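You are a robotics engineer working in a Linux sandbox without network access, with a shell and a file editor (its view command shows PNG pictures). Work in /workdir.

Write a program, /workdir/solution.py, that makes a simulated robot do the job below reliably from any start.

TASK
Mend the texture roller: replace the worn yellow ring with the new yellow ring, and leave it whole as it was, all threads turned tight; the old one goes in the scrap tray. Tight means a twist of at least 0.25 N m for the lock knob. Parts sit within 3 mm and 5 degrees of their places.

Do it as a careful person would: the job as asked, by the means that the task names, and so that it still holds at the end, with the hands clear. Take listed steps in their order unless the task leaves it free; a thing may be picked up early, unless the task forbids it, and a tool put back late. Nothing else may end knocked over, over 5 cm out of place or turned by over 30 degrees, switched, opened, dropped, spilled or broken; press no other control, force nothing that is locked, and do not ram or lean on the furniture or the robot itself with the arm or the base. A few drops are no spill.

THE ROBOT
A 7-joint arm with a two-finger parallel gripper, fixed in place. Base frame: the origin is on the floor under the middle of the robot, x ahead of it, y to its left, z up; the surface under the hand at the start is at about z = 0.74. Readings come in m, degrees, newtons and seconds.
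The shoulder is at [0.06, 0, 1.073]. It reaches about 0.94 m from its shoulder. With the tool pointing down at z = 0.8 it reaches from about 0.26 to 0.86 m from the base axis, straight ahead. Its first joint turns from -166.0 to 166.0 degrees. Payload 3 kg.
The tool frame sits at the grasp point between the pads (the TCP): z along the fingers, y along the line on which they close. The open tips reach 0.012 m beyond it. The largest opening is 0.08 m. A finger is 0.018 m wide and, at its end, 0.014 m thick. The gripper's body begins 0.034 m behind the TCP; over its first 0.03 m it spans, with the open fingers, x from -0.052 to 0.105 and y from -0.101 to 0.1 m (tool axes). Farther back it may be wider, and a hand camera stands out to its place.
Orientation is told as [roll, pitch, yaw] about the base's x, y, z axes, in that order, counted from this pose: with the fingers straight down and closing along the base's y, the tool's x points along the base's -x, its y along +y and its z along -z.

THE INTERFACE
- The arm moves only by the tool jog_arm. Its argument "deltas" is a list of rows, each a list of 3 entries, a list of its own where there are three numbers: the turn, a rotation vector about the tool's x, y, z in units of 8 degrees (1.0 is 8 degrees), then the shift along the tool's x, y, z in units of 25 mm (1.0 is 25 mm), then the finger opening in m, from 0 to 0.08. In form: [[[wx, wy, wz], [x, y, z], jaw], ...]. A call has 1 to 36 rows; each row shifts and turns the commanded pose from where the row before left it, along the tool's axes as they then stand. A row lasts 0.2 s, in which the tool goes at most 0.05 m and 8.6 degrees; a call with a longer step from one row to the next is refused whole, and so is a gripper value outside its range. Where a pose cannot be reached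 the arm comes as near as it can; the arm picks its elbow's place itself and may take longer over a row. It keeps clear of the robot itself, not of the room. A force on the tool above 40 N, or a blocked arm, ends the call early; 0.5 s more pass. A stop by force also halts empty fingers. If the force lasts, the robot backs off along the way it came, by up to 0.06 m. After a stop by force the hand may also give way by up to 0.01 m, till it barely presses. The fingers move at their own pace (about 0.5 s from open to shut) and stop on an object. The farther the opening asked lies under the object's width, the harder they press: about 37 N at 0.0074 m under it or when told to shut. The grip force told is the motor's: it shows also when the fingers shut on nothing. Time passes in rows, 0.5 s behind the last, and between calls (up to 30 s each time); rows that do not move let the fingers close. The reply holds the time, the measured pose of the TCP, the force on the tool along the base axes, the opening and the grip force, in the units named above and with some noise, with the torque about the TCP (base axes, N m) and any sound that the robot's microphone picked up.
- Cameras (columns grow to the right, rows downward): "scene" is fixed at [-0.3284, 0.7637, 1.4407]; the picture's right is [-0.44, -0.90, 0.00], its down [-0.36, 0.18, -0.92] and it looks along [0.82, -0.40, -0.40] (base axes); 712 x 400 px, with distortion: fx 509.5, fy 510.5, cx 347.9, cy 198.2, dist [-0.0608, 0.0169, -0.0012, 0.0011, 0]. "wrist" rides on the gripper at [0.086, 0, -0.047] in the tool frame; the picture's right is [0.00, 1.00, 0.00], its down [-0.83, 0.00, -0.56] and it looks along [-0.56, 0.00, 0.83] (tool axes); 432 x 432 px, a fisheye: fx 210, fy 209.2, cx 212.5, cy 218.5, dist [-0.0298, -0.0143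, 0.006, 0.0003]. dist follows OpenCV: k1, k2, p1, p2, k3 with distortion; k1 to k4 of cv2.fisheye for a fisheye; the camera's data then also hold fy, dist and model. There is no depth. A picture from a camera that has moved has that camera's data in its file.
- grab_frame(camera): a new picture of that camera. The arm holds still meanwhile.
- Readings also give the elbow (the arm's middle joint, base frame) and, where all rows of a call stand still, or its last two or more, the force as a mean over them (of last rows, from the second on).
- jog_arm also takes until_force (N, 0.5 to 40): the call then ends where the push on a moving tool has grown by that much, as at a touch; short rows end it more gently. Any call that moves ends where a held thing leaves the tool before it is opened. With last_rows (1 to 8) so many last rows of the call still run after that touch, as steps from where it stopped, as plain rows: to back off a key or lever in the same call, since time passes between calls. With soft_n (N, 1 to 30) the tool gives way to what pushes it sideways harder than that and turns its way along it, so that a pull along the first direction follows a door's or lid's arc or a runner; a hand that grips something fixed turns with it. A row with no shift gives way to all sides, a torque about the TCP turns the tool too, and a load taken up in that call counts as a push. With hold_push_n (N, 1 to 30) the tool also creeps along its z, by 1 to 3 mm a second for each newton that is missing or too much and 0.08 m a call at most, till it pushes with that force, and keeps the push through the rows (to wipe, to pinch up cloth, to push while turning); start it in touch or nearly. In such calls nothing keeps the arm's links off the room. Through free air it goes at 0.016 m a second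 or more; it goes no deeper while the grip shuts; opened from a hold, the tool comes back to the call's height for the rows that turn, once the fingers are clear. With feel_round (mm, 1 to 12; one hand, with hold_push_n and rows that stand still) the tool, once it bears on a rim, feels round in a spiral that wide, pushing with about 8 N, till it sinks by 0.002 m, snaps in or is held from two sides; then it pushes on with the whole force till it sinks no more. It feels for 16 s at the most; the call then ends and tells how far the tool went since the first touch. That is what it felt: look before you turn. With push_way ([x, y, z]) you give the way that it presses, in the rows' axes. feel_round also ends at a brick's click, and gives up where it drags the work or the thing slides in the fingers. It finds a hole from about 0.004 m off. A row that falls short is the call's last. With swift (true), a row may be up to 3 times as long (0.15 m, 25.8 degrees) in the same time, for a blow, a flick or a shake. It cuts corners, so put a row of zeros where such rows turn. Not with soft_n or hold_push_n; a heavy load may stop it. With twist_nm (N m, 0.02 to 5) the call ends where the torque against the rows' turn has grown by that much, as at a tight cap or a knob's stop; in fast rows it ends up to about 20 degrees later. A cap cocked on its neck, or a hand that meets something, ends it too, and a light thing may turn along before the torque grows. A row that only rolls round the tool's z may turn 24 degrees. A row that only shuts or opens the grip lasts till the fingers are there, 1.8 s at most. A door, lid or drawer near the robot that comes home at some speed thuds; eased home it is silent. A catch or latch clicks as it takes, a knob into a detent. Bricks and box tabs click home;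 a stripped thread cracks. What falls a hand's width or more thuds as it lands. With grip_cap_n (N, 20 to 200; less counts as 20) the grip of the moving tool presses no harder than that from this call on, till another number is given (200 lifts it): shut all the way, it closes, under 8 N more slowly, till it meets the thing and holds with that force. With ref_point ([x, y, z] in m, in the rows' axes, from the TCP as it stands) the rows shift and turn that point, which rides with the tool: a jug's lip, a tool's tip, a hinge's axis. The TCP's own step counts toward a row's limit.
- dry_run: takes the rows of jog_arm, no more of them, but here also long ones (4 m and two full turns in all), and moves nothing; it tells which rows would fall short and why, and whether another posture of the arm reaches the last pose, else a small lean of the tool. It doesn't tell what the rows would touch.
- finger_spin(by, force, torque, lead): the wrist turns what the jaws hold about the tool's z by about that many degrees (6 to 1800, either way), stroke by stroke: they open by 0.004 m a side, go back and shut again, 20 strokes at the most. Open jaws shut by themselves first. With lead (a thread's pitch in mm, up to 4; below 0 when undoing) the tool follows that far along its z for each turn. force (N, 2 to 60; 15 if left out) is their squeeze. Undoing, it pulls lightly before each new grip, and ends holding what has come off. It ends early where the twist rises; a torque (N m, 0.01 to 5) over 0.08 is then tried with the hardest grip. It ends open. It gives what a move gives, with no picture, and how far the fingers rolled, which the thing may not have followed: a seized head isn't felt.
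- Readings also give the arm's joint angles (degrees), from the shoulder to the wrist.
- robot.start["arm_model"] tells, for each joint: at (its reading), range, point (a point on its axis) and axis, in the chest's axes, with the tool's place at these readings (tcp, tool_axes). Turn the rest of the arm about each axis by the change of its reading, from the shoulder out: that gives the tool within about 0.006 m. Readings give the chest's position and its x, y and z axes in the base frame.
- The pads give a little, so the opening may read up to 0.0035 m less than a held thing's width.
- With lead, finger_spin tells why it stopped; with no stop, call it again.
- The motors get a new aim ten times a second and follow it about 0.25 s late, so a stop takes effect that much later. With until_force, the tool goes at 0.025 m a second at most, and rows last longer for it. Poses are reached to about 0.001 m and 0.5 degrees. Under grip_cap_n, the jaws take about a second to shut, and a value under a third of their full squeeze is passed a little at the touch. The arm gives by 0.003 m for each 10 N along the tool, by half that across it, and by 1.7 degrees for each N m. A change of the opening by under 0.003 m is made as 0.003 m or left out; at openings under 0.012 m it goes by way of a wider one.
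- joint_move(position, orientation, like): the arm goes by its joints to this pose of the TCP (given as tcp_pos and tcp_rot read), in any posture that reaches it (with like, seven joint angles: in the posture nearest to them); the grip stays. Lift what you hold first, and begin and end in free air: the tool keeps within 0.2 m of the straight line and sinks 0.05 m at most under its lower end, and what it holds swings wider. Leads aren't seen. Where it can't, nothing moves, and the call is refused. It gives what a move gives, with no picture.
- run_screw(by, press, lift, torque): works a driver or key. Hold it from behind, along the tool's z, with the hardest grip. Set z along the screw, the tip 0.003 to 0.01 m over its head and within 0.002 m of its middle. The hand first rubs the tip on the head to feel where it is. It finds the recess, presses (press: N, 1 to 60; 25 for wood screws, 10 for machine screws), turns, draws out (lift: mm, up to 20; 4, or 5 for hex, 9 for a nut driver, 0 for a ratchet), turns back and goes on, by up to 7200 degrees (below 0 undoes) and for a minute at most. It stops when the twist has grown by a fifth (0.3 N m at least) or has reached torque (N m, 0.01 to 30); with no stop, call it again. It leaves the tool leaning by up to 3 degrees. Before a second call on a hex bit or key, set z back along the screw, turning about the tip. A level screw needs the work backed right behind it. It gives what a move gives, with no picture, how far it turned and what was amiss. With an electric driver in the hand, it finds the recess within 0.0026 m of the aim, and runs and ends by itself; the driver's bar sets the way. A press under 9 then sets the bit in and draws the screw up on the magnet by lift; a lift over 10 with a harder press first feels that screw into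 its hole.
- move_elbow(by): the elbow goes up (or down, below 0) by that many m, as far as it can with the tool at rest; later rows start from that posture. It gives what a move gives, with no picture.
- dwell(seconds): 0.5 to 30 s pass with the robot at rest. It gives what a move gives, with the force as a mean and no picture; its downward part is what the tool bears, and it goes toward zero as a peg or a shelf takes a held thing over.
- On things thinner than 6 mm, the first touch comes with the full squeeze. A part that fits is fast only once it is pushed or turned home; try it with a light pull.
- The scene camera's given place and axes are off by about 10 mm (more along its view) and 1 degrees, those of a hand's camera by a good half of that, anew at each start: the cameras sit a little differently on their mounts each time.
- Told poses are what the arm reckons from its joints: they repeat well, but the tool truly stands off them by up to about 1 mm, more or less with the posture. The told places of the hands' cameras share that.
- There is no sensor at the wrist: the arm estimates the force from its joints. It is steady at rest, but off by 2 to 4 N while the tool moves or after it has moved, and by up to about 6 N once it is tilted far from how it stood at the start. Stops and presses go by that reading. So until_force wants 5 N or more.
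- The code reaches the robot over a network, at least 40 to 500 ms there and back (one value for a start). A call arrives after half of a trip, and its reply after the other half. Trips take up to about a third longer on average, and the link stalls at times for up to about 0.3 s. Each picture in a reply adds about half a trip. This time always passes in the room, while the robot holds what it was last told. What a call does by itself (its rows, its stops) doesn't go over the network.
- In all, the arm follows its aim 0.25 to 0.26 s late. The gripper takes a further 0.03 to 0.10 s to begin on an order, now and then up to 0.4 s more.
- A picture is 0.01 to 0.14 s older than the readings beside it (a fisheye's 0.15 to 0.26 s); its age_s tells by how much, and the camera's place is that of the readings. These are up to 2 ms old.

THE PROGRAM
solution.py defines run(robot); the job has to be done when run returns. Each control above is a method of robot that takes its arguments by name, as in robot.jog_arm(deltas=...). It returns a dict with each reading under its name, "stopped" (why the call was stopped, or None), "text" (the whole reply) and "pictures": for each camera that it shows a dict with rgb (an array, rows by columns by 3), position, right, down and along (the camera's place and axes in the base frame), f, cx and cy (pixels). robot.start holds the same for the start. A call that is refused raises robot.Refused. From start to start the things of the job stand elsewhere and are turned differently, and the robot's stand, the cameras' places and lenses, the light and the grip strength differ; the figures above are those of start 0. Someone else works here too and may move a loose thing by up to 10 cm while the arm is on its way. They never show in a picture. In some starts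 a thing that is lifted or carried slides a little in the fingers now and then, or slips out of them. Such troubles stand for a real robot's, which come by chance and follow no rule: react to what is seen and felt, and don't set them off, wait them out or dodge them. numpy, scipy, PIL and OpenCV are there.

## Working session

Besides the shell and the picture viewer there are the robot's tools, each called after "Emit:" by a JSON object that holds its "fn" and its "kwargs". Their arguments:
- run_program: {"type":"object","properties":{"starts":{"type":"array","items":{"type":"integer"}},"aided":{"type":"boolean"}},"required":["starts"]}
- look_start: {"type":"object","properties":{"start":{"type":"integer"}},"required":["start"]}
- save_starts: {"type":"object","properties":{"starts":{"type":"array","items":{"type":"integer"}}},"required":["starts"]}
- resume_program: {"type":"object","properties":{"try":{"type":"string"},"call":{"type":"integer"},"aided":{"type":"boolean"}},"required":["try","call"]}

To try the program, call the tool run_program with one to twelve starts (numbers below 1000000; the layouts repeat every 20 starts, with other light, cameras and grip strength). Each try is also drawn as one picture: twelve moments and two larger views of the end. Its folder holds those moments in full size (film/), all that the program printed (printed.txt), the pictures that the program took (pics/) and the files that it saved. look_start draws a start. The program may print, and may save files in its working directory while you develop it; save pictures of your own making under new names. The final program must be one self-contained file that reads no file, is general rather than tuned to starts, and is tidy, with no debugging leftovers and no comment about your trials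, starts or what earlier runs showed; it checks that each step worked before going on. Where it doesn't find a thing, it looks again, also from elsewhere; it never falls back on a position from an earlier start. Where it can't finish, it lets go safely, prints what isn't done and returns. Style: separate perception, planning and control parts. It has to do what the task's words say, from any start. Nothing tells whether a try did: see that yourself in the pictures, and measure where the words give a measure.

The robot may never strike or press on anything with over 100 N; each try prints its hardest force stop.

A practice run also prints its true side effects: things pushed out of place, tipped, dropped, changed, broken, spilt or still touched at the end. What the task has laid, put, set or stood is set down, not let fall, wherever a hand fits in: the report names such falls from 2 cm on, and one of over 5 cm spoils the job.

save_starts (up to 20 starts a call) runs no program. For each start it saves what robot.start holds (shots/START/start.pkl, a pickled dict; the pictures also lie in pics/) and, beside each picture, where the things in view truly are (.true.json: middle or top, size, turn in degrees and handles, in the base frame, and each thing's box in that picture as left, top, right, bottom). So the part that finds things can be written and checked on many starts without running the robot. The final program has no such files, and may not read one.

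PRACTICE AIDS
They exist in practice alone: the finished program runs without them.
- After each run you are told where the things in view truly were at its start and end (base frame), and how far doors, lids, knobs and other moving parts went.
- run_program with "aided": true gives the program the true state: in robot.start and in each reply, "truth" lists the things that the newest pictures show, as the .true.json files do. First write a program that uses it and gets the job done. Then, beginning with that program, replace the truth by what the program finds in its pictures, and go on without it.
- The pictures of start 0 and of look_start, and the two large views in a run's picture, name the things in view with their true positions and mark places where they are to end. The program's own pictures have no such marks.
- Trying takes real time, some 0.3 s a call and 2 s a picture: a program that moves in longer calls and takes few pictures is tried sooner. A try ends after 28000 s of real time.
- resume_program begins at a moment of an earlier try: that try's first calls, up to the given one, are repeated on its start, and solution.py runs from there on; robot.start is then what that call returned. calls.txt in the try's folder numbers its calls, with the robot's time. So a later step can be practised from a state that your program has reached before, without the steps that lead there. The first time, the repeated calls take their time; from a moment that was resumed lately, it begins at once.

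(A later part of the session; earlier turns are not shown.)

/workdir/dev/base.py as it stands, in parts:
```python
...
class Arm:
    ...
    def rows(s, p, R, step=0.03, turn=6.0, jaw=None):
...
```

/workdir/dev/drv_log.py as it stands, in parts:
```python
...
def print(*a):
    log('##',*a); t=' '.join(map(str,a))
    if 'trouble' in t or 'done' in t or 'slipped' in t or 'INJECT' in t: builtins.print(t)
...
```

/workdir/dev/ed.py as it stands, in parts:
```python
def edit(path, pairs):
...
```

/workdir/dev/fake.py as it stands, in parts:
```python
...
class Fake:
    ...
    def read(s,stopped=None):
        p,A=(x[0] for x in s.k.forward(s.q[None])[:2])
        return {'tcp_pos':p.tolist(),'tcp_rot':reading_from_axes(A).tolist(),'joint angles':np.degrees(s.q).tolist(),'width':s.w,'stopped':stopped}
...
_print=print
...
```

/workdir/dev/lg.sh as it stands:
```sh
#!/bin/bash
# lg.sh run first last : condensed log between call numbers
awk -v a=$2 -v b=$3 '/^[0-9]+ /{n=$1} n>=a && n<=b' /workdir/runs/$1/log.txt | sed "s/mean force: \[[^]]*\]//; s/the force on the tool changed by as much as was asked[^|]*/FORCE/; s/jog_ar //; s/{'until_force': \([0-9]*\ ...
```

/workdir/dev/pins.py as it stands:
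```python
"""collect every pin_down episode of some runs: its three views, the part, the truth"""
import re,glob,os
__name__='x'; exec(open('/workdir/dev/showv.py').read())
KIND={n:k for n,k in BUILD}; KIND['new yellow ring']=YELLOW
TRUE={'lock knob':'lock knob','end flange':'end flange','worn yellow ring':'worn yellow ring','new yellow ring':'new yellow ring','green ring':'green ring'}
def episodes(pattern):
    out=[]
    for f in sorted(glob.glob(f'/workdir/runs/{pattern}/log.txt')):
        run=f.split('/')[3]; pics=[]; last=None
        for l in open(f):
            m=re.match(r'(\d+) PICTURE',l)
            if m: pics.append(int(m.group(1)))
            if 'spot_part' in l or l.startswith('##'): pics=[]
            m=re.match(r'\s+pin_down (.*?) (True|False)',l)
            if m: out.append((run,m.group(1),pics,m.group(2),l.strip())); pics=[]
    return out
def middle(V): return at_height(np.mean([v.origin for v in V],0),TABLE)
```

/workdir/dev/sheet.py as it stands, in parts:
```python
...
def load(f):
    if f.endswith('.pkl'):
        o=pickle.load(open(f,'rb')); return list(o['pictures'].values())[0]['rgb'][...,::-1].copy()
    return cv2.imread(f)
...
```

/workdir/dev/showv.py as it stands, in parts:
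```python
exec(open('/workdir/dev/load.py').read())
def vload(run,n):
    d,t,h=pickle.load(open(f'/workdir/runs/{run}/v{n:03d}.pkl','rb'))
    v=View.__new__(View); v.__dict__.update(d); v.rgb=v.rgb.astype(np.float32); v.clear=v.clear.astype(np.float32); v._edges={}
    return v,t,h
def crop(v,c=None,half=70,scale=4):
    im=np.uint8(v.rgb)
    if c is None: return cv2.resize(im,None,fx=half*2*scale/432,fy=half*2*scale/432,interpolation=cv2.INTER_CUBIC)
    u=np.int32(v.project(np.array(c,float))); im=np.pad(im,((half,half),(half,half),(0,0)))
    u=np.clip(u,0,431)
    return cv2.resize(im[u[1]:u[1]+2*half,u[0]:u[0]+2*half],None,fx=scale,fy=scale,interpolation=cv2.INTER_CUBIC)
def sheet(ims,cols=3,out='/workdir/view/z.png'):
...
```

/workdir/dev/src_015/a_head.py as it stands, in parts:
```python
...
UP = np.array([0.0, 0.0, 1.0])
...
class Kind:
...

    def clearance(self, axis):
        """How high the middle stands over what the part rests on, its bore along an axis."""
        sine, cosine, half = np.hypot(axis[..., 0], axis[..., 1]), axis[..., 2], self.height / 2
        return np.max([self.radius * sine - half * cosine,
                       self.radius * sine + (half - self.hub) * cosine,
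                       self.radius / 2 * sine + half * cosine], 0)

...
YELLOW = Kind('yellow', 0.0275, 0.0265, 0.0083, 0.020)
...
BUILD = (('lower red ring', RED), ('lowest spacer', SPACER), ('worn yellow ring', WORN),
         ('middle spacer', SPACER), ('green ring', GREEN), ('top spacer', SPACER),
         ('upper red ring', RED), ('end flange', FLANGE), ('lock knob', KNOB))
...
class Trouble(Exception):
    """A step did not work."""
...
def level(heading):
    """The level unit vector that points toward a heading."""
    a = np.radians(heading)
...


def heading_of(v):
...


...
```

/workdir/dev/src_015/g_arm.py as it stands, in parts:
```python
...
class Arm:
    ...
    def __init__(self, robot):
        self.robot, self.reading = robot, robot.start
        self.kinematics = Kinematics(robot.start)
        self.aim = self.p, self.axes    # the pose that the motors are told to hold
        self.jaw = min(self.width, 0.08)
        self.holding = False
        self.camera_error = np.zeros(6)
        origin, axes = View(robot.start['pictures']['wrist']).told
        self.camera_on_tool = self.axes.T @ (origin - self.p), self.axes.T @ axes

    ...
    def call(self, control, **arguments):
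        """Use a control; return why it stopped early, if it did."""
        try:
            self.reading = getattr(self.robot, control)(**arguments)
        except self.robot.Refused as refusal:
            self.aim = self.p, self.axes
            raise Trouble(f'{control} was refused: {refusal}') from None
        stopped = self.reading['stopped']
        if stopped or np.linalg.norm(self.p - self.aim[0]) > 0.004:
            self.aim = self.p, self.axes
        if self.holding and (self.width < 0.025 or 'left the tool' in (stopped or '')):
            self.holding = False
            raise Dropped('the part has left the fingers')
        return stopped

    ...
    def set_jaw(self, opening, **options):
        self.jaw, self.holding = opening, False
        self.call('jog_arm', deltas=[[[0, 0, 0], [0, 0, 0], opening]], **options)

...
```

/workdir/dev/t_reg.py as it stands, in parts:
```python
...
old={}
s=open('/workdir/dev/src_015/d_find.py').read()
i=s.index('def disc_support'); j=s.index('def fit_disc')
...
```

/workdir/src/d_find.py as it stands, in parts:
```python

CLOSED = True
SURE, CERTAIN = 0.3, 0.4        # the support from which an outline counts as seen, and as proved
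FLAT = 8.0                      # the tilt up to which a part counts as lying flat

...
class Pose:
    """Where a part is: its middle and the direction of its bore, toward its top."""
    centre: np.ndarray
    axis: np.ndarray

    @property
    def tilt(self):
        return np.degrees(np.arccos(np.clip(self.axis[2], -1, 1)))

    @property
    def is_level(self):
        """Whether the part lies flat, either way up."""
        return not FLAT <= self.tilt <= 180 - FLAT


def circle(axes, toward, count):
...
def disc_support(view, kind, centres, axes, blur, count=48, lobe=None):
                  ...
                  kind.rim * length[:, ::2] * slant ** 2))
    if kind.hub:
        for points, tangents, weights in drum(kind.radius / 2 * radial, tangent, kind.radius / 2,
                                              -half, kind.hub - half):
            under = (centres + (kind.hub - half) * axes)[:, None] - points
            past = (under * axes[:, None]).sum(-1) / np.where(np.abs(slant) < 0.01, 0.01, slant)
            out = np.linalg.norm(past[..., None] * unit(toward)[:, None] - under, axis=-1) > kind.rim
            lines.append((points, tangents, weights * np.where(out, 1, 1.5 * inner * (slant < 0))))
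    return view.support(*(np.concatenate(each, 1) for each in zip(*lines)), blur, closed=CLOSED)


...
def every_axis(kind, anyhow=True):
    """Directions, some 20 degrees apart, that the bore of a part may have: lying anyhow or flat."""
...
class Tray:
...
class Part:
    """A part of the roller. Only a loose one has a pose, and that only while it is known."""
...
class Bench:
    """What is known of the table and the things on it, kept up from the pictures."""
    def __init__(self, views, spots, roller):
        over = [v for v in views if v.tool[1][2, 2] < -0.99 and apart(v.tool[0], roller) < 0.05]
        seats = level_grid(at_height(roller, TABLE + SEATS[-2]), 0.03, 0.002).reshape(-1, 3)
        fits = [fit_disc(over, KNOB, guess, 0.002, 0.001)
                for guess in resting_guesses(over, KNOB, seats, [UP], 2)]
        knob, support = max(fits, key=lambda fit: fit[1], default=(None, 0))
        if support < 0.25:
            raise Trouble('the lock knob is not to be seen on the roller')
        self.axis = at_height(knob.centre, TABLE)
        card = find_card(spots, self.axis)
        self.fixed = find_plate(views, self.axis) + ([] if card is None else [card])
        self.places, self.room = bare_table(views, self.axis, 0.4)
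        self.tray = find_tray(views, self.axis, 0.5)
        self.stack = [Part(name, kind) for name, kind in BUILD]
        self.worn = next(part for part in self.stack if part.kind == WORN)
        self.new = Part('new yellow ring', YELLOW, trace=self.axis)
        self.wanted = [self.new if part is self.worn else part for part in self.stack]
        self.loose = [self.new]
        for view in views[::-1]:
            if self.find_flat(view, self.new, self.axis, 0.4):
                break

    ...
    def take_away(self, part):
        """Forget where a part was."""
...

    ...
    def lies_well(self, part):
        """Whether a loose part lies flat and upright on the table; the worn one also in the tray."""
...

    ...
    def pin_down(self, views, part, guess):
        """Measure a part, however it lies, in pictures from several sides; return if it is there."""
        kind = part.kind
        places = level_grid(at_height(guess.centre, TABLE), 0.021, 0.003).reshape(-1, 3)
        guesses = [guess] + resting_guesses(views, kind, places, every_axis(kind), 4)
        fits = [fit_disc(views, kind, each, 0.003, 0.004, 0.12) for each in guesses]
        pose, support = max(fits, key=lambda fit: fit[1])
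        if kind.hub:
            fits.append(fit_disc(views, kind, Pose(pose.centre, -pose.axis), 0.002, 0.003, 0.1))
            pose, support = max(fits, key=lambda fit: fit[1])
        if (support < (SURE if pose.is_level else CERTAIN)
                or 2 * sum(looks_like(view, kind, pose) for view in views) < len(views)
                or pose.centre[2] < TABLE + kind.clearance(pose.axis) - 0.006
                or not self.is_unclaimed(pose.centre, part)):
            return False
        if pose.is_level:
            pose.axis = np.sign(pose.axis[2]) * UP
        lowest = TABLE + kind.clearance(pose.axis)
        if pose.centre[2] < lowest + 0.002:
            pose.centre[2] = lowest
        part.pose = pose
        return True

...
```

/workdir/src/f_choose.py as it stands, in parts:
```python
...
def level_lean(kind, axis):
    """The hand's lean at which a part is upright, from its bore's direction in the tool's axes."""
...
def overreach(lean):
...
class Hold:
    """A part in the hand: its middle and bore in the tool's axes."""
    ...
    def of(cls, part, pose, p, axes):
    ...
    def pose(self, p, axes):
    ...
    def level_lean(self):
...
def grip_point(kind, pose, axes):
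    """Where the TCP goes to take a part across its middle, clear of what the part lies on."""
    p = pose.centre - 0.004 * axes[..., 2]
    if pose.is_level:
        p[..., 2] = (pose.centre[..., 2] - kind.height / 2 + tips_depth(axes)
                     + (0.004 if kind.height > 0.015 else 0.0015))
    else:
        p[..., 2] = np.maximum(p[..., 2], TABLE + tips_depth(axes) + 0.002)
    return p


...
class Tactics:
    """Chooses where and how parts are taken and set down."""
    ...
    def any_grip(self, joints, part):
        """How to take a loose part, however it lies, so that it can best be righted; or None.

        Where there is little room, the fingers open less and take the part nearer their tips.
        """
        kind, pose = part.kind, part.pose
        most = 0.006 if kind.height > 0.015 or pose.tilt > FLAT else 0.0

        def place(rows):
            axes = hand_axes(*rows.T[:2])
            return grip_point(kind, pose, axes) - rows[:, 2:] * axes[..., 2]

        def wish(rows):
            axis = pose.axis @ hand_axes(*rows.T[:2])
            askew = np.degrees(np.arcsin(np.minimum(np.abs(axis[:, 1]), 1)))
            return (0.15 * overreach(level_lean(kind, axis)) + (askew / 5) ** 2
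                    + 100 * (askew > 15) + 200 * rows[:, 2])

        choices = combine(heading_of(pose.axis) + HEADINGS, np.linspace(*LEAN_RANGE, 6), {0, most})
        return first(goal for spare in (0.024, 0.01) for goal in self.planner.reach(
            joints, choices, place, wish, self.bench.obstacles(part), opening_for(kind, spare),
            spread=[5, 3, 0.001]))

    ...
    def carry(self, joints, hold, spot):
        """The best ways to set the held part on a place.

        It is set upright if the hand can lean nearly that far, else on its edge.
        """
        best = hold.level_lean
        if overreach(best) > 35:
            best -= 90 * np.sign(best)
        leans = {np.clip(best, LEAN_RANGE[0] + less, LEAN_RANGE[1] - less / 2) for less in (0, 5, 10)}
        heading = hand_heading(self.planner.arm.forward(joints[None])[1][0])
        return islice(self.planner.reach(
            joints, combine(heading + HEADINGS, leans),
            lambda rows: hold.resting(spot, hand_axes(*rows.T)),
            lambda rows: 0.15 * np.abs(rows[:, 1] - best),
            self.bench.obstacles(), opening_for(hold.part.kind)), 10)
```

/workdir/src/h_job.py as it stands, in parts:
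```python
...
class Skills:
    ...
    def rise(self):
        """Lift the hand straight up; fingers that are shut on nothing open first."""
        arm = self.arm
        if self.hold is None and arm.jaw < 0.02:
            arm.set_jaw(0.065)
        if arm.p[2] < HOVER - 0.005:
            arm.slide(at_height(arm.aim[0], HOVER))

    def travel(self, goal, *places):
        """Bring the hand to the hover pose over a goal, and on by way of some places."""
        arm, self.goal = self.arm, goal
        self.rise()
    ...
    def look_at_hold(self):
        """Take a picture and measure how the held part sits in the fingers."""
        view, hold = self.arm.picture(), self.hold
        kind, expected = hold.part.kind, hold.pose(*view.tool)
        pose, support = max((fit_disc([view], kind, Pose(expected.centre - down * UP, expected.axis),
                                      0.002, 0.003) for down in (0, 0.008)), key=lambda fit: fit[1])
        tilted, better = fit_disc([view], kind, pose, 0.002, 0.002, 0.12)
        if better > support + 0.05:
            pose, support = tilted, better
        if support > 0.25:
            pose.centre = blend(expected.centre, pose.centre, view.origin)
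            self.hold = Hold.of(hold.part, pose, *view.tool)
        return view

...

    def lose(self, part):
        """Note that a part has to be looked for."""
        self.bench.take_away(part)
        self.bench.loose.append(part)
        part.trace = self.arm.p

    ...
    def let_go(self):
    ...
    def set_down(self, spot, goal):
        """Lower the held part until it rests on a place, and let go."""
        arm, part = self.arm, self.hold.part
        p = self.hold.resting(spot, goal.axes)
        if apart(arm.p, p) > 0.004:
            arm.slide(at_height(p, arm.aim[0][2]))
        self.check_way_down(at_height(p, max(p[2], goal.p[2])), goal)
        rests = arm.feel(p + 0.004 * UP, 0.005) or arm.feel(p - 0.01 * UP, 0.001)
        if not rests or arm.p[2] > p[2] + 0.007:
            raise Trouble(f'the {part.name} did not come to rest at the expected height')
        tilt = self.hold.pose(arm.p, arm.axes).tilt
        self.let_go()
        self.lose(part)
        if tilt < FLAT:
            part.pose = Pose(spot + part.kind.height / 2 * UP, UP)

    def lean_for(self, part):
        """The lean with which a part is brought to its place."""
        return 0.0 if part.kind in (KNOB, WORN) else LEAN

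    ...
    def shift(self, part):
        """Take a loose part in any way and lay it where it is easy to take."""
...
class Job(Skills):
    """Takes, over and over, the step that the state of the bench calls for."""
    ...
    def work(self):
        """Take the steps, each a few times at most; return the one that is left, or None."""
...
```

```bash
cd /workdir && cat dev/t_edge.py; cat dev/slips.py; python3 dev/slips.py 13 2>&1 | cut -c1-220 | head -60; cat dev/fake.py | head -80
```

```text
exec(open('/workdir/dev/pins.py').read())
P=pickle.load(open('/workdir/dev/set_pins.pkl','rb')); ims=[]; OUT=[]
want=[('016','217',326),('016','206',405),('016','211',94),('016','219',325),('016','206',429),('014','119',110),('014','119',101),('015','101',192)]
_s=View.support; LAST={}
def sup(self,p,t,w,b,closed=False):
    LAST[id(self)]=(p,t,w); return _s(self,p,t,w,b,closed)
View.support=sup
for a,b,n in want:
    run,name,pics,g,t=next(p for p in P if p[0]==f'{a}_start{b}' and p[2][0]==n); kind=KIND[name]
    V=[vload(run,k)[0] for k in pics]
    if t and t['tilt']==90: G=[Pose(np.array(t['centre']),level(np.float64(t['yaw']+k*90))) for k in range(4)]; G=[max(G,key=lambda g:sum(disc_support(v,kind,g.centre[None],g.axis[None],1.0) for v in V))]
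    else: G=[Pose(g,UP)]+resting_guesses(V,kind,level_grid(at_height(g,TABLE),0.021,0.003).reshape(-1,3),every_axis(kind),2)
    pose,s=max((fit_disc(V,kind,e,0.002,0.002,0.1) for e in G),key=lambda f:f[1]); 
    if not kind.lobes: [disc_support(v,kind,pose.centre[None],pose.axis[None],0.5) for v in V]
    else:
        side=circle(pose.axis[None],np.ones((1,3)),4)[0][0,:2]; L=level(np.arange(0,52,2.))[:,:2]@side
        k=np.argmax(sum(disc_support(v,kind,np.tile(pose.centre,(26,1)),np.tile(pose.axis,(26,1)),0.5,lobe=L) for v in V)); [disc_support(v,kind,pose.centre[None],pose.axis[None],0.5,lobe=L[k:k+1]) for v in V]
    rows=[]
    for v in V:
        p,tt,w=LAST[id(v)]; m=_s(v,p,tt,w,0.5)[0]; c=_s(v,p,tt,w,0.5,True)[0]; rows.append('%.2f/%.2f'%(m,2*c-m))
        im=crop(v,pose.centre,32,4); u0=np.int32(v.project(pose.centre))
        for u,ww in zip(v.project(p[0]),w[0]):
            if ww>0.002: cv2.circle(im,tuple(np.int32((u-u0+32.5)*4)),1,(255,0,0) if ww>0.011 else (0,255,0),-1)
        ims.append(im)
    print(a,b,n,'%.2f'%s,'tilt %.0f'%pose.tilt,rows,t and ((pose.centre-t['centre'])*1e3).round(1))

import glob,re,sys
for f in sorted(glob.glob('/workdir/runs/0*/log.txt')):
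    if int(f.split('/')[3][:3])<int(sys.argv[1]): continue
    L=open(f).read().split('\n'); step=''
    for i,l in enumerate(L):
        if l.startswith('## ') and not l.startswith('##  '): step=l[3:]
        if 'slipped out' in l or 'has left the fingers' in l:
            j=max(k for k in range(i) if re.match(r'\d+ (jog|joint|finger)',L[k]))
            m=re.search(r' t(\d+) (\[.*?\])',L[j])
            out=''
            for k in range(i,min(i+90,len(L))):
                if 'pin_down' in L[k] and 'True' in L[k] or 'find_lying' in L[k] and 'array' in L[k]: out=L[k].strip()[:150]; break
            print(f.split('/')[3],'|',step,'| call',L[j].split()[0],m.group(2),'|',out)
013_start4 | put the worn yellow ring in the scrap tray | call 153 [0.2091, -0.6929, 0.9084] | pin_down worn yellow ring True [ 0.1983 -0.6955  0.75  ] tilt 0 worn yellow ring err [0.3 0.5 0. ] tilt 0 (7s)
014_start101 | put on the middle spacer | call 211 [0.4013, 0.6688, 0.9392] | pin_down middle spacer True [0.4309 0.6481 0.7445] tilt 0 white spacer err [0.9 1.1 0.5] tilt 0 (7s)
014_start101 | put on the end flange | call 302 [0.1909, 0.6162, 0.9088] | pin_down end flange True [0.1882 0.6167 0.745 ] tilt 0 end flange err [1.2 0.7 0. ] tilt 0 (5s)
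014_start106 | take off the end flange | call 50 [0.4195, -0.0687, 0.8506] | pin_down end flange True [ 0.4196 -0.0694  0.745 ] tilt 0 end flange err [-1.4 -0.4  0. ] tilt 0 (7s)
014_start112 | take off the lock knob | call 34 [0.2512, -0.6046, 0.9463] | pin_down lock knob True [ 0.2508 -0.6047  0.9028] tilt 0 lock knob err [-0.2 -0.7  0.8] tilt 0 (28s)
014_start112 | lay the lock knob straight | call 85 [0.1004, -0.6887, 0.9789] | pin_down lock knob True [-0.0189 -0.8968  0.75  ] tilt 0 lock knob err [-2.9  1.2  0. ] tilt 180 (30s)
014_start112 | take off the worn yellow ring | call 193 [0.2476, -0.6052, 0.9401] | pin_down worn yellow ring True [ 0.2491 -0.604   0.8057] tilt 0 worn yellow ring err [-1.9  0.   0.7] tilt 0 (7s)
014_start112 | put on the new yellow ring | call 250 [0.2046, -0.5228, 0.8979] | pin_down new yellow ring True [ 0.2055 -0.5297  0.75  ] tilt 0 new yellow ring err [-2.5  0.3  0. ] tilt 0 (5s)
014_start119 | take off the end flange | call 51 [0.7022, 0.2881, 0.9393] | pin_down end flange True [0.5636 0.5674 0.7644] tilt 83 scrap tray err [22.6 69.4  7.4] tilt 0 (5s)
015_start101 | take off the worn yellow ring | call 129 [0.2971, 0.7545, 0.8486] | 
015_start110 | take off the green ring | call 88 [0.4213, 0.6245, 0.9092] | pin_down green ring True [0.4159 0.627  0.75  ] tilt 0 green ring err [-1.1 -0.   0. ] tilt 0 (3s)
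015_start110 | take off the worn yellow ring | call 133 [0.1872, 0.6425, 0.9811] | pin_down worn yellow ring True [0.0816 0.6269 0.75  ] tilt 0 worn yellow ring err [-1.4  0.9  0. ] tilt 0 (3s)
015_start110 | put on the green ring | call 234 [0.4699, 0.5605, 0.8203] | pin_down green ring True [0.5064 0.542  0.75  ] tilt 0 green ring err [-0.6 -1.   0. ] tilt 0 (5s)
015_start112 | take off the middle spacer | call 113 [0.1155, -0.383, 0.8039] | pin_down middle spacer True [ 0.1104 -0.3821  0.7445] tilt 0 white spacer err [-0.6 -0.1  0.5] tilt 0 (3s)
015_start119 | take off the green ring | call 88 [0.7086, 0.2905, 0.9162] | pin_down green ring True [0.7112 0.288  0.8337] tilt 0 green ring err [ 0.2  1.  -0.3] tilt 0 (3s)
015_start119 | put on the upper red ring | call 241 [0.4912, 0.3051, 0.8184] | pin_down upper red ring True [0.4559 0.2967 0.75  ] tilt 0 red ring err [0.9 0.7 0. ] tilt 0 (5s)
016_start201 | INJECT edge lock knob at [-0.04  -0.16   0.033] tilt 70 | call 34 [0.2599, 0.5959, 0.7728] | pin_down lock knob True [0.2766 0.6231 0.75  ] tilt 0 lock knob err [-0.4  1.1  0. ] tilt 0 (15s)
016_start201 | INJECT plate upper red ring at [-0.042 -0.058  0.2  ] tilt 0 | call 77 [0.2577, 0.6976, 0.9401] | pin_down upper red ring True [0.2641 0.6054 0.75  ] tilt 0 red ring err [0.1 1.4 0. ] tilt 0 (4s)
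016_start201 | INJECT stud worn yellow ring at [-0.012 -0.039  0.194] tilt 0 | call 150 [0.2874, 0.7169, 0.9337] | pin_down worn yellow ring True [0.3906 0.6381 0.75  ] tilt 0 worn yellow ring err [-0.4  1.1  0. ] tilt 0
016_start202 | INJECT edge worn yellow ring at [-0.061 -0.258  0.037] tilt 69 | call 142 [0.2959, 0.3103, 0.778] | pin_down worn yellow ring True [0.3301 0.3151 0.75  ] tilt 0 worn yellow ring err [ 0.1 -0.9  0. ] tilt 0
016_start202 | INJECT edge new yellow ring at [-0.064 -0.232  0.034] tilt 76 | call 188 [0.2931, 0.3372, 0.7742] | pin_down new yellow ring True [0.2953 0.3407 0.7675] tilt 90 new yellow ring err [ 0.3 -0.3 -0.5] tilt 90
016_start202 | INJECT plate middle spacer at [-0.061 -0.042  0.2  ] tilt 0 | call 272 [0.2958, 0.5269, 0.9396] | pin_down middle spacer True [0.2993 0.5267 0.7445] tilt 0 white spacer err [ 0.3 -0.3  0.5] tilt 0 (5s)
016_start202 | INJECT route green ring at [-0.044  0.002  0.198] tilt 0 | call 323 [0.313, 0.5708, 0.9388] | pin_down green ring True [0.2091 0.6392 0.75  ] tilt 0 green ring err [ 0.1 -0.8  0. ] tilt 180 (5s)
016_start203 | INJECT route lock knob at [ 0.132 -0.096  0.123] tilt 0 | call 31 [0.4891, 0.4737, 0.8636] | pin_down lock knob True [0.4345 0.4557 0.75  ] tilt 180 lock knob err [-0.5  0.7  0. ] tilt 180 (15s)
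016_start206 | INJECT stud lock knob at [-0.033 -0.046  0.191] tilt 0 | call 31 [0.5224, -0.2453, 0.9306] | pin_down lock knob True [ 0.5226 -0.245   0.7648] tilt 0 lock knob err [0.6 0.  0.8] tilt 0 (21s)
016_start206 | INJECT route end flange at [-0.003 -0.003  0.187] tilt 0 | call 71 [0.5528, -0.2026, 0.927] | pin_down end flange True [ 0.5549 -0.1995  0.8785] tilt 0 end flange err [-0.1  0.5  0.5] tilt 0 (4s)
016_start206 | take off the upper red ring | call 109 [0.4118, -0.0851, 0.8197] | pin_down upper red ring True [ 0.422  -0.0923  0.75  ] tilt 0 red ring err [ 0.  -0.3  0. ] tilt 0 (4s)
016_start206 | put on the new yellow ring | call 205 [0.6082, -0.2656, 0.9036] | pin_down new yellow ring True [ 0.5974 -0.2775  0.7571] tilt 16 new yellow ring err [0.4 0.5 0.1] tilt 16 (4s)
016_start206 | put on the lock knob | call 334 [0.5052, -0.3252, 0.903] | pin_down lock knob True [ 0.5376 -0.3078  0.75  ] tilt 180 lock knob err [-0.4  0.2  0. ] tilt 180 (22s)
016_start208 | INJECT stud upper red ring at [-0.022 -0.004  0.196] tilt 0 | call 60 [0.5482, 0.3539, 0.9357] | pin_down upper red ring True [0.2571 0.3493 0.75  ] tilt 0 red ring err [1.1 0.3 0. ] tilt 0 (4s)
016_start208 | INJECT route worn yellow ring at [-0.133 -0.026  0.076] tilt 0 | call 158 [0.4367, 0.3316, 0.816] | pin_down worn yellow ring True [0.4389 0.3313 0.75  ] tilt 0 worn yellow ring err [0.9 0.3 0. ] tilt 0 (4
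016_start208 | INJECT stud new yellow ring at [-0.015  0.024  0.199] tilt 0 | call 198 [0.5552, 0.3818, 0.9389] | pin_down new yellow ring True [0.6018 0.5613 0.7675] tilt 90 new yellow ring err [ 0.8  0.3 -0.5] tilt 90 
016_start211 | INJECT route lock knob at [ 0.188 -0.073  0.075] tilt 0 | call 31 [0.4378, 0.6818, 0.8151] | pin_down lock knob True [0.3965 0.7101 0.75  ] tilt 180 lock knob err [-1.5 -0.9  0. ] tilt 180 (16s)
016_start212 | INJECT stud lock knob at [-0.058 -0.005  0.19 ] tilt 0 | call 34 [0.1931, -0.6105, 0.9305] | pin_down lock knob True [ 0.1781 -0.6194  0.7574] tilt 47 lock knob err [-0.9 -1.4  0.4] tilt 47 (16s)
016_start212 | INJECT stud end flange at [-0.07   0.002  0.19 ] tilt 0 | call 92 [0.1812, -0.6033, 0.93] | pin_down end flange True [ 0.1407 -0.5611  0.745 ] tilt 0 end flange err [-0.3 -1.1  0. ] tilt 180 (4s)
016_start212 | INJECT stud worn yellow ring at [-0.003  0.001  0.182] tilt 0 | call 181 [0.248, -0.6044, 0.9223] | pin_down worn yellow ring True [ 0.2509 -0.605   0.8053] tilt 0 worn yellow ring err [-0.1 -1.   0.3] til
016_start212 | INJECT edge new yellow ring at [-0.091  0.202  0.034] tilt 76 | call 240 [0.1601, -0.4035, 0.7742] | pin_down new yellow ring True [ 0.1595 -0.4031  0.7675] tilt 90 new yellow ring err [-0.5 -1.1 -0.5] til
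016_start216 | INJECT route upper red ring at [-0.094 -0.006  0.147] tilt 0 | call 62 [0.5463, 0.3506, 0.8867] | pin_down upper red ring True [0.5488 0.3484 0.75  ] tilt 0 red ring err [-0.2 -0.6  0. ] tilt 0 (4s)
016_start216 | INJECT stud middle spacer at [-0.003  0.002  0.192] tilt 0 | call 118 [0.637, 0.3589, 0.9318] | pin_down middle spacer True [0.6395 0.3564 0.8201] tilt 0 white spacer err [ 0.5 -0.6  1.1] tilt 0 (3s)
016_start216 | INJECT route worn yellow ring at [-0.113 -0.185  0.064] tilt 0 | call 174 [0.5278, 0.172, 0.8036] | pin_down worn yellow ring True [0.5271 0.1716 0.75  ] tilt 0 worn yellow ring err [ 0.1 -0.4  0. ] tilt 0
016_start216 | INJECT plate new yellow ring at [-0.06   0.001  0.199] tilt 0 | call 217 [0.5795, 0.3588, 0.9396] | pin_down new yellow ring True [0.5822 0.3683 0.7681] tilt 9 new yellow ring err [ 0.2 -0.7  0.1] tilt 9 (
016_start216 | put on the upper red ring | call 320 [0.5523, 0.3617, 0.8215] | pin_down upper red ring True [0.5453 0.3387 0.75  ] tilt 0 red ring err [ 0.3 -0.3  0. ] tilt 0 (5s)
016_start217 | INJECT route lock knob at [ 0.033 -0.024  0.19 ] tilt 0 | call 36 [0.3835, 0.6814, 0.9301] | pin_down lock knob True [0.4028 0.6445 0.7568] tilt 158 lock knob err [-0.2  0.5 -0.2] tilt 159 (17s)
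"""kinematics-only dry run of the job, perception replaced by belief"""
exec(open('/workdir/dev/load.py').read())
import time
class Fake:
    class Refused(Exception): pass
    def __init__(s,i):
        s.start=dict(start(i)); s.k=Kinematics(s.start); s.q=np.radians(s.start['joint angles']); s.w=0.08; s.job=None; s.swings=0; s.high=0; s.n=0
        s.start.update(s.read())
    def read(s,stopped=None):
        p,A=(x[0] for x in s.k.forward(s.q[None])[:2])
        return {'tcp_pos':p.tolist(),'tcp_rot':reading_from_axes(A).tolist(),'joint angles':np.degrees(s.q).tolist(),'width':s.w,'stopped':stopped}
    def jog_arm(s,deltas,until_force=None,feel_round=None,grip_cap_n=None,**k):
        s.n+=1; j=s.job
        if feel_round: return s.read('it sank')
        p,A=(x[0] for x in s.k.forward(s.q[None])[:2])
        for w,d,jaw in deltas:
            assert np.linalg.norm(d)<=2 and np.linalg.norm(w)<=1.075
            p=p+A@np.array(d)*0.025; A=A@Rotation.from_rotvec(np.radians(np.array(w)*8)).as_matrix()
            q,ok=s.k.solve(s.q[None],p,A)
            if not ok[0]: return s.read('short')
            s.q=q[0]
            if jaw>0.03: s.w=jaw
            if j.hold is not None:
                under=j.hold.pose(p,A).centre[2]-j.hold.part.kind.height/2-TABLE; on=apart(p,j.bench.axis)<0.03
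                if under>0.09 and not (on and under<STUD_TOP): s.high+=0.2
                floor=(min(SEATS[len(j.bench.stack)],1) if j.hold.part.kind!=KNOB else STUD_TOP-0.003) if on else 0
                if until_force==6 and under<floor: return s.read('force')
        if grip_cap_n: s.w=s.want
        return s.read()
    def joint_move(s,position,like,orientation):
        s.q=np.radians(like); s.swings+=100 if s.job.hold else 1; return s.read()
    def dwell(s,seconds): return s.read()
    def finger_spin(s,by,**k):
        s.w=0.04 if by<0 else 0.06
        if by<0: s.q=s.k.solve(s.q[None],*(x[0]+d for x,d in zip(s.k.forward(s.q[None])[:2],(0.013*UP,0))))[0][0]
        return s.read('come off' if by<0 else 'torque asked for')
Arm.picture=lambda self,c='wrist':type('V',(),{'tool':(self.p,self.axes)})
Skills.look_at_hold=lambda self:self.arm.picture()
Bench.refresh=lambda *a:None; Bench.confirm=lambda *a:True
find_stud=lambda v,a:a
find_tray=lambda v,c,h:JOB.bench.tray
Job.inspect=lambda self:setattr(self,'inspected',True)
_close=Skills.close_on
def close_on(self,part,pose): self.arm.robot.want=2*part.kind.radius-0.001; return _close(self,part,pose)
Skills.close_on=close_on
_print=print
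def print(*a):
    if 'trouble' in str(a) or V: _print(*a)
V='-v' in sys.argv
for i in [int(x) for x in sys.argv[1:] if x!='-v']:
    t=time.time(); r=Fake(i); JOB=r.job=Job(r); JOB.bench=pickle.load(open(f'/workdir/dev/bench{i}.pkl','rb')); JOB.tactics=Tactics(JOB.planner,JOB.bench)
    _print(i,JOB.work(),'swings',r.swings,'high %.1f s'%r.high,'calls',r.n,'%.0fs'%(time.time()-t))
```

```bash
cd /workdir && grep -n "trouble\|INJECT\|slipped\|^## " runs/016_start208/log.txt | head -60; ls runs/016_start208 | head -20
```

```text
2:## look at the bench
31:## take off the lock knob
53:## take off the end flange
75:## take off the upper red ring
89:## INJECT stud upper red ring at [-0.022 -0.004  0.196] tilt 0
91:##   the upper red ring has slipped out of the fingers
93:## look for the upper red ring
139:## take off the top spacer
161:## take off the green ring
183:## take off the middle spacer
205:## take off the worn yellow ring
247:## put the worn yellow ring in the scrap tray
259:## INJECT route worn yellow ring at [-0.133 -0.026  0.076] tilt 0
261:##   the worn yellow ring has slipped out of the fingers
263:## look for the worn yellow ring
287:## put the worn yellow ring in the scrap tray
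307:## put on the new yellow ring
319:## INJECT stud new yellow ring at [-0.015  0.024  0.199] tilt 0
321:##   the new yellow ring has slipped out of the fingers
323:## look for the new yellow ring
363:## lay the new yellow ring straight
366:##   trouble: the new yellow ring is out of reach
368:## lay the new yellow ring straight
371:##   trouble: the new yellow ring is out of reach
373:## lay the new yellow ring straight
376:##   trouble: the new yellow ring is out of reach
378:## lay the new yellow ring straight
381:##   trouble: the new yellow ring is out of reach
383:## lay the new yellow ring straight
386:##   trouble: the new yellow ring is out of reach
390:## not done: lay the new yellow ring straight
bench.pkl
calls.txt
film
film.png
log.txt
pics
printed.txt
solution.py
v003.pkl
v006.pkl
v009.pkl
v012.pkl
v015.pkl
v018.pkl
v021.pkl
v032.pkl
v039.pkl
v047.pkl
v054.pkl
v064.pkl
```

```bash
cd /workdir && dev/lg.sh 016_start208 190 240 200 | tail -50; python3 dev/showv.py 016_start208 $(ls runs/016_start208/v2*.pkl | sed 's/.*\/v//; s/.pkl//' | tail -6); python3 -c "
import pickle; b=pickle.load(open('runs/016_start208/bench.pkl','rb')); print(b['axis'],b['fixed'],b['tray'])"
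```

```text
206 11  t615 [0.7128,0.28,1.0221] [0.3,35.2,121.2] F [-1.6,0.6,-1.3] w 0.08   
208 PICTURE [ 26.  32.   7.  84. -42.  71. -73.]
     spot_part new yellow ring: [] 
     spot_part new yellow ring: [] (4s)
     plan looks_down [-29.016  35.      0.   ] cost 0.16 [0.481 0.571 1.022] [ 48.  33.  18.  83. -47.  74. -70.]
209 13  t626 [0.4802,0.5699,1.0219] [0.2,35.3,151.3] F [0.6,1.0,-0.1] w 0.08   
211 PICTURE [ 47.  33.  19.  83. -48.  74. -70.]
     fit_disc confirm pale 0.41 moved [ 0.9 -0.8  0. ] tilt 0.0 white spacer err [ 2.3 -0.8  0.5] tilt 0 
     spot_part new yellow ring: [] (2s)
     spot_part new yellow ring: ['[0.6034 0.5604 0.7689] tilt 86 new yellow ring err [ 2.4 -0.6  0.9] tilt 90','[0.6034 0.5604 0.7685] tilt 86 new yellow ring err [ 2.4 -0.6  0.5] tilt 90','[0.5942 0.
     plan looks_down [-13.816  35.      0.   ] cost 0.19 [0.619 0.551 0.842] [ 47.  53.   2.  75. -49.  45. -83.]
212 10  t639 [0.618,0.5508,0.8426] [-0.2,35.0,166.4] F [1.6,0.2,1.2] w 0.08   
214 PICTURE [ 40.  54.  13.  75. -59.  48. -80.]
     plan looks_down [ 1.614 35.     0.   ] cost 0.08 [0.571 0.618 0.842] [ 43.  56.  15.  73. -62.  44. -88.]
215 4  t642 [0.6172,0.5507,0.9391] [-0.1,34.8,166.5] F [1.4,0.0,0.4] w 0.08   
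216 7  t644 [0.5693,0.6181,0.8422] [0.0,35.0,-178.1] F [1.6,-0.6,0.0] w 0.08   
218 PICTURE [ 44.  56.  15.  74. -62.  43. -88.]
     plan looks_down [-13.157  35.      0.   ] cost 0.14 [0.502 0.569 0.842] [ 54.  44.   4.  91. -54.  46. -71.]
219 4  t647 [0.5694,0.6176,0.9386] [0.2,34.8,-178.1] F [0.5,0.3,0.0] w 0.08   
220 7  t649 [0.5012,0.5685,0.8419] [0.2,35.3,167.4] F [0.6,2.2,-0.6] w 0.08   
222 PICTURE [ 47.  45.  13.  91. -61.  49. -68.]
     fit_disc pin_down yellow 0.55 moved [-1.5  0.9 -0.3] tilt 89.9 new yellow ring err [0.8 0.3 0.6] tilt 90 
     fit_disc pin_down yellow 0.55 moved [1.5 0.9 1. ] tilt 90.0 new yellow ring err [0.8 0.3 0.5] tilt 90 
     fit_disc pin_down yellow 0.55 moved [1.5 0.9 1. ] tilt 89.9 new yellow ring err [0.9 0.3 0.5] tilt 90 
     fit_disc pin_down yellow 0.32 moved [-1.8 -1.1  2.5] tilt 69.5 new yellow ring err [-2.4  7.3  3.7] tilt 90 
     fit_disc pin_down yellow 0.32 moved [1.2 1.8 2.5] tilt 69.5 new yellow ring err [-2.4  7.2  3.7] tilt 90 
     pin_down new yellow ring True [0.6018 0.5613 0.7675] tilt 90 new yellow ring err [ 0.8  0.3 -0.5] tilt 90 (5s)
## lay the new yellow ring straight
     plan first NONE
     plan first NONE
##   trouble: the new yellow ring is out of reach
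## lay the new yellow ring straight
     plan first NONE
     plan first NONE
##   trouble: the new yellow ring is out of reach
## lay the new yellow ring straight
     plan first NONE
     plan first NONE
##   trouble: the new yellow ring is out of reach
## lay the new yellow ring straight
     plan first NONE
     plan first NONE
##   trouble: the new yellow ring is out of reach
## lay the new yellow ring straight
     plan first NONE
     plan first NONE
##   trouble: the new yellow ring is out of reach
223 4  t681 [0.5009,0.5684,0.9387] [0.3,35.2,167.4] F [-0.5,1.3,-1.1] w 0.08   
224 2  t682 [0.5008,0.5683,0.9887] [0.2,35.2,167.5] F [1.4,0.9,-0.1] w 0.08   
## not done: lay the new yellow ring straight
[0.56996134 0.35733876 0.74      ] [('Block', {'centre': array([0.56996134, 0.35733876, 0.7465    ]), 'axes': array([[-0.70527925, -0.70892961,  0.        ],
       [ 0.70892961, -0.70527925,  0.        ],
       [ 0.        ,  0.        ,  1.        ]]), 'half': array([0.05  , 0.0403, 0.0065])}), ('Block', {'centre': array([0.56996134, 0.35733876, 0.7465    ]), 'axes': array([[-0.70527925, -0.70892961,  0.        ],
       [ 0.70892961, -0.70527925,  0.        ],
       [ 0.        ,  0.        ,  1.        ]]), 'half': array([0.0715, 0.0135, 0.0065])}), ('Block', {'centre': array([0.69822662, 0.65006535, 0.86962218]), 'axes': array([[ 0.45111681,  0.43547023, -0.77901174],
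       [-0.89246491,  0.22011839, -0.39376931],
       [ 0.        ,  0.87287661,  0.48794101]]), 'half': array([0.25058129, 0.1585    , 0.004     ])})] {'centre': array([0.40115798, 0.56750165, 0.74      ]), 'heading': np.float64(45.79941973365473)}
```

View /workdir/view/z.png

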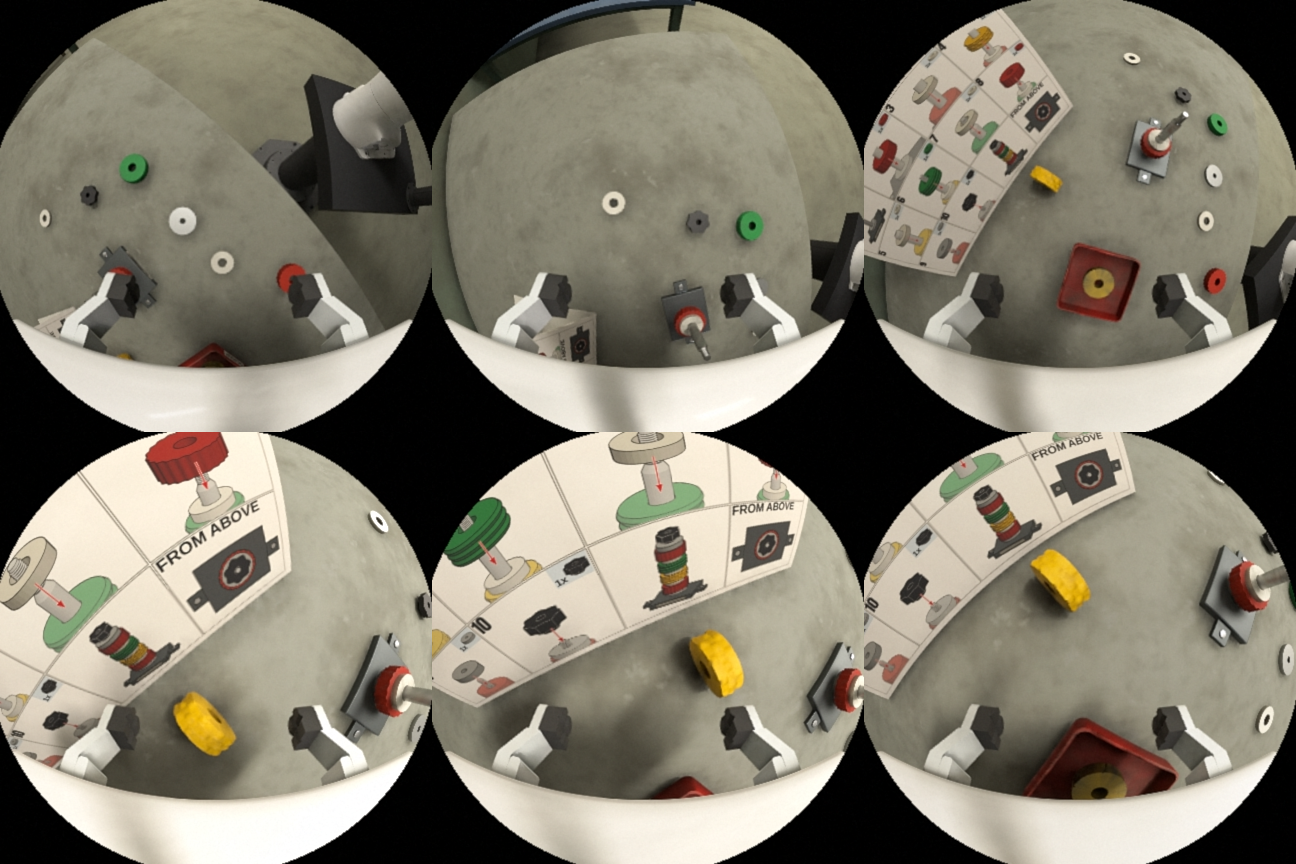

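```bash
cd /workdir && cat > /tmp/e1.py <<'EOF'
exec(open('/workdir/dev/ed.py').read())
edit('d_find.py',[
("CLOSED = True\nSURE, CERTAIN = 0.3, 0.4        # the support from which an outline counts as seen, and as proved\n",
 "SURE = 0.25                     # the support from which an outline counts as seen\n"
 "CERTAIN = 0.38                  # the same for a thin part on its edge, which looks like any line\n"),
("blur, closed=CLOSED)","blur, closed=True)"),
("        if support < 0.25:\n            raise Trouble('the lock knob is not to be seen","        if support < SURE:\n            raise Trouble('the lock knob is not to be seen"),
("every_axis(kind), 4)\n","every_axis(kind), 4 + kind.lobes)\n"),
("(SURE if pose.is_level else CERTAIN)","(CERTAIN if kind.is_thin and not pose.is_level else SURE)"),
])
edit('a_head.py',[
("    def clearance(self, axis):","    @property\n    def is_thin(self):\n        return self.height < 0.015\n\n    def clearance(self, axis):"),
])
edit('f_choose.py',[
("(0.004 if kind.height > 0.015 else 0.0015)","(0.0015 if kind.is_thin else 0.004)"),
("most = 0.006 if kind.height > 0.015 or pose.tilt > FLAT else 0.0","most = 0.0 if kind.is_thin and pose.is_level else 0.006"),
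("""        Where there is little room, the fingers open less and take the part nearer their tips.
""","""        Where there is little room, the fingers open less and take the part nearer their tips,
        or by its faces if it stands on its edge.
"""),
("""            return (0.15 * overreach(level_lean(kind, axis)) + (askew / 5) ** 2
                    + 100 * (askew > 15) + 200 * rows[:, 2])
""","""            righting = np.where(askew < 45, 0.15 * overreach(level_lean(kind, axis)), 20)
            askew = np.minimum(askew, 90 - askew)
            return righting + (askew / 5) ** 2 + 100 * (askew > 15) + 200 * rows[:, 2]
"""),
("        best = hold.level_lean\n        if overreach","        best = 10.0 if hold.is_by_faces else hold.level_lean\n        if overreach"),
("""    @property
    def balls(self):""","""    @property
    def is_by_faces(self):
        return abs(self.axis[1]) > 0.7

    @property
    def width(self):
        return self.part.kind.height if self.is_by_faces else 2 * self.part.kind.radius

    @property
    def balls(self):"""),
])
edit('g_arm.py',[
("        self.holding = False\n        self.camera_error","        self.held_width = 0.0\n        self.camera_error"),
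("""        if self.holding and (self.width < 0.025 or 'left the tool' in (stopped or '')):
            self.holding = False
""","""        if self.held_width and (self.width < self.held_width / 2
                                or 'left the tool' in (stopped or '')):
            self.held_width = 0.0
"""),
("        self.holding = False\n        stopped = self.call('finger_spin'","        self.held_width = 0.0\n        stopped = self.call('finger_spin'"),
("self.jaw, self.holding = opening, False","self.jaw, self.held_width = opening, 0.0"),
])
edit('h_job.py',[
("        if support > 0.25:\n","        if support > SURE:\n"),
(("        arm = self.arm\n        arm.set_jaw(0.0, grip_cap_n=40)","    def lose("),
"""        arm = self.arm
        arm.set_jaw(0.0, grip_cap_n=40)
        hold = Hold.of(part, pose, arm.p, arm.axes)
        if -0.005 < arm.width - hold.width < 0.002:
            arm.held_width, self.hold = hold.width, hold
            self.bench.take_away(part)
        return self.hold is not None

"""),
(("        tilt = self.hold.pose(arm.p, arm.axes).tilt\n        self.let_go()","    def lean_for"),
"""        pose = self.hold.pose(arm.p, arm.axes)
        self.let_go()
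        self.lose(part)
        if pose.tilt < 20 or abs(pose.tilt - 90) < 15:
            axis = UP if pose.tilt < 20 else level(heading_of(pose.axis))
            part.pose = Pose(spot + part.kind.clearance(axis) * UP, axis)

"""),
])
EOF
python3 /tmp/e1.py; grep -n "holding" src/*.py dev/drv_*.py dev/fake.py
python3 - <<'EOF'
import re
s=open('/workdir/dev/fake.py').read()
s=s.replace("self.arm.robot.want=2*part.kind.radius-0.001","self.arm.robot.want=Hold.of(part,pose,self.arm.p,self.arm.axes).width-0.001")
s=s[:s.index("for i in [int(x)")]+'''def load_bench(f):
    d=pickle.load(open(f,'rb'))
    if not isinstance(d,dict): return d
    b=Bench.__new__(Bench); b.axis=d['axis']; b.fixed=[globals()[n](**k) for n,k in d['fixed']]; b.places=d['places']; b.room=d['room']
    b.tray=Tray(**d['tray']); b.stack=[Part(n,k) for n,k in BUILD]; b.worn=b.stack[2]; b.new=Part('new yellow ring',YELLOW,Pose(**d['new']))
    b.wanted=[b.new if p is b.worn else p for p in b.stack]; b.loose=[b.new]; return b
def make(x):
    f=f'/workdir/dev/bench{x}.pkl' if x.isdigit() else f'/workdir/runs/{x}/bench.pkl'; i=int(x.split('start')[-1])%20
    global JOB
    r=Fake(i); JOB=r.job=Job(r); JOB.bench=load_bench(f); JOB.tactics=Tactics(JOB.planner,JOB.bench); return r
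if __name__=='__main__':
  for x in [x for x in sys.argv[1:] if x!='-v']:
    t=time.time(); r=make(x)
    _print(x,JOB.work(),'swings',r.swings,'high %.1f s'%r.high,'calls',r.n,'%.0fs'%(time.time()-t))
'''
open('/workdir/dev/fake.py','w').write(s)
EOF
ls runs/*/bench.pkl
cat > /tmp/t208.py <<'EOF'
import sys; sys.argv=['x','-v']; __name__='y'
exec(open('/workdir/dev/fake.py').read())
r=make('016_start208'); b=JOB.bench
b.stack=b.stack[:2]; b.new.pose=Pose(np.array([0.6018,0.5613,0.7675]),level(np.float64(-60)))
r.q=np.radians([47,45,13,91,-61,49,-68.]); JOB.arm.reading=r.read(); JOB.arm.aim=JOB.arm.p,JOB.arm.axes
for k in range(3):
    if b.lies_well(b.new): break
    JOB.shift(b.new); _print(b.new.pose, r.swings)
EOF
python3 /tmp/t208.py
```

```text
runs/016_start201/bench.pkl
runs/016_start202/bench.pkl
runs/016_start203/bench.pkl
runs/016_start206/bench.pkl
runs/016_start207/bench.pkl
runs/016_start208/bench.pkl
runs/016_start211/bench.pkl
runs/016_start212/bench.pkl
runs/016_start216/bench.pkl
runs/016_start217/bench.pkl
runs/016_start219/bench.pklTraceback (most recent call last):
  File "/tmp/t208.py", line 8, in <module>
    JOB.shift(b.new); _print(b.new.pose, r.swings)
    ~~~~~~~~~^^^^^^^
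  File "src", line 1726, in shift
  File "src", line 1720, in lay
  File "src", line 1699, in set_down
y.Trouble: the new yellow ring did not come to rest at the expected height
```

```bash
cd /workdir && sed -i 's/under=j.hold.pose(p,A).centre\[2\]-j.hold.part.kind.height\/2-TABLE/under=j.hold.pose(p,A).centre[2]-j.hold.part.kind.clearance(A@j.hold.axis)-TABLE/' dev/fake.py && python3 /tmp/t208.py; (OMP_NUM_THREADS=1 python3 dev/fake.py 016_start201 016_start203 016_start207 016_start211 016_start216 & OMP_NUM_THREADS=1 python3 dev/fake.py 016_start202 016_start206 016_start212 016_start217 016_start219; wait)
```

```text
Pose(centre=array([0.41  , 0.2933, 0.7675]), axis=array([ 0.9659, -0.259 ,  0.    ])) 0
Pose(centre=array([0.434 , 0.2693, 0.75  ]), axis=array([0., 0., 1.])) 0
016_start202 None swings 0 high 30.8 s calls 136 35s
016_start206 None swings 0 high 31.2 s calls 136 29s
016_start212 None swings 3 high 30.6 s calls 139 28s
016_start217 None swings 1 high 34.4 s calls 138 30s
016_start219 None swings 0 high 36.8 s calls 137 31s
  trouble: the hand did not get to its place
  trouble: the hand did not get to its place
016_start201 None swings 1 high 36.4 s calls 157 43s
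016_start203 None swings 1 high 33.0 s calls 137 24s
016_start207 None swings 1 high 28.4 s calls 137 29s
  trouble: the hand did not get to its place
  trouble: there is no place for the worn yellow ring
  trouble: there is no place for the worn yellow ring
  trouble: there is no place for the worn yellow ring
  trouble: there is no place for the worn yellow ring
  trouble: there is no place for the worn yellow ring
016_start211 lay the worn yellow ring down swings 0 high 16.2 s calls 73 31s
016_start216 None swings 0 high 29.6 s calls 136 31s
```

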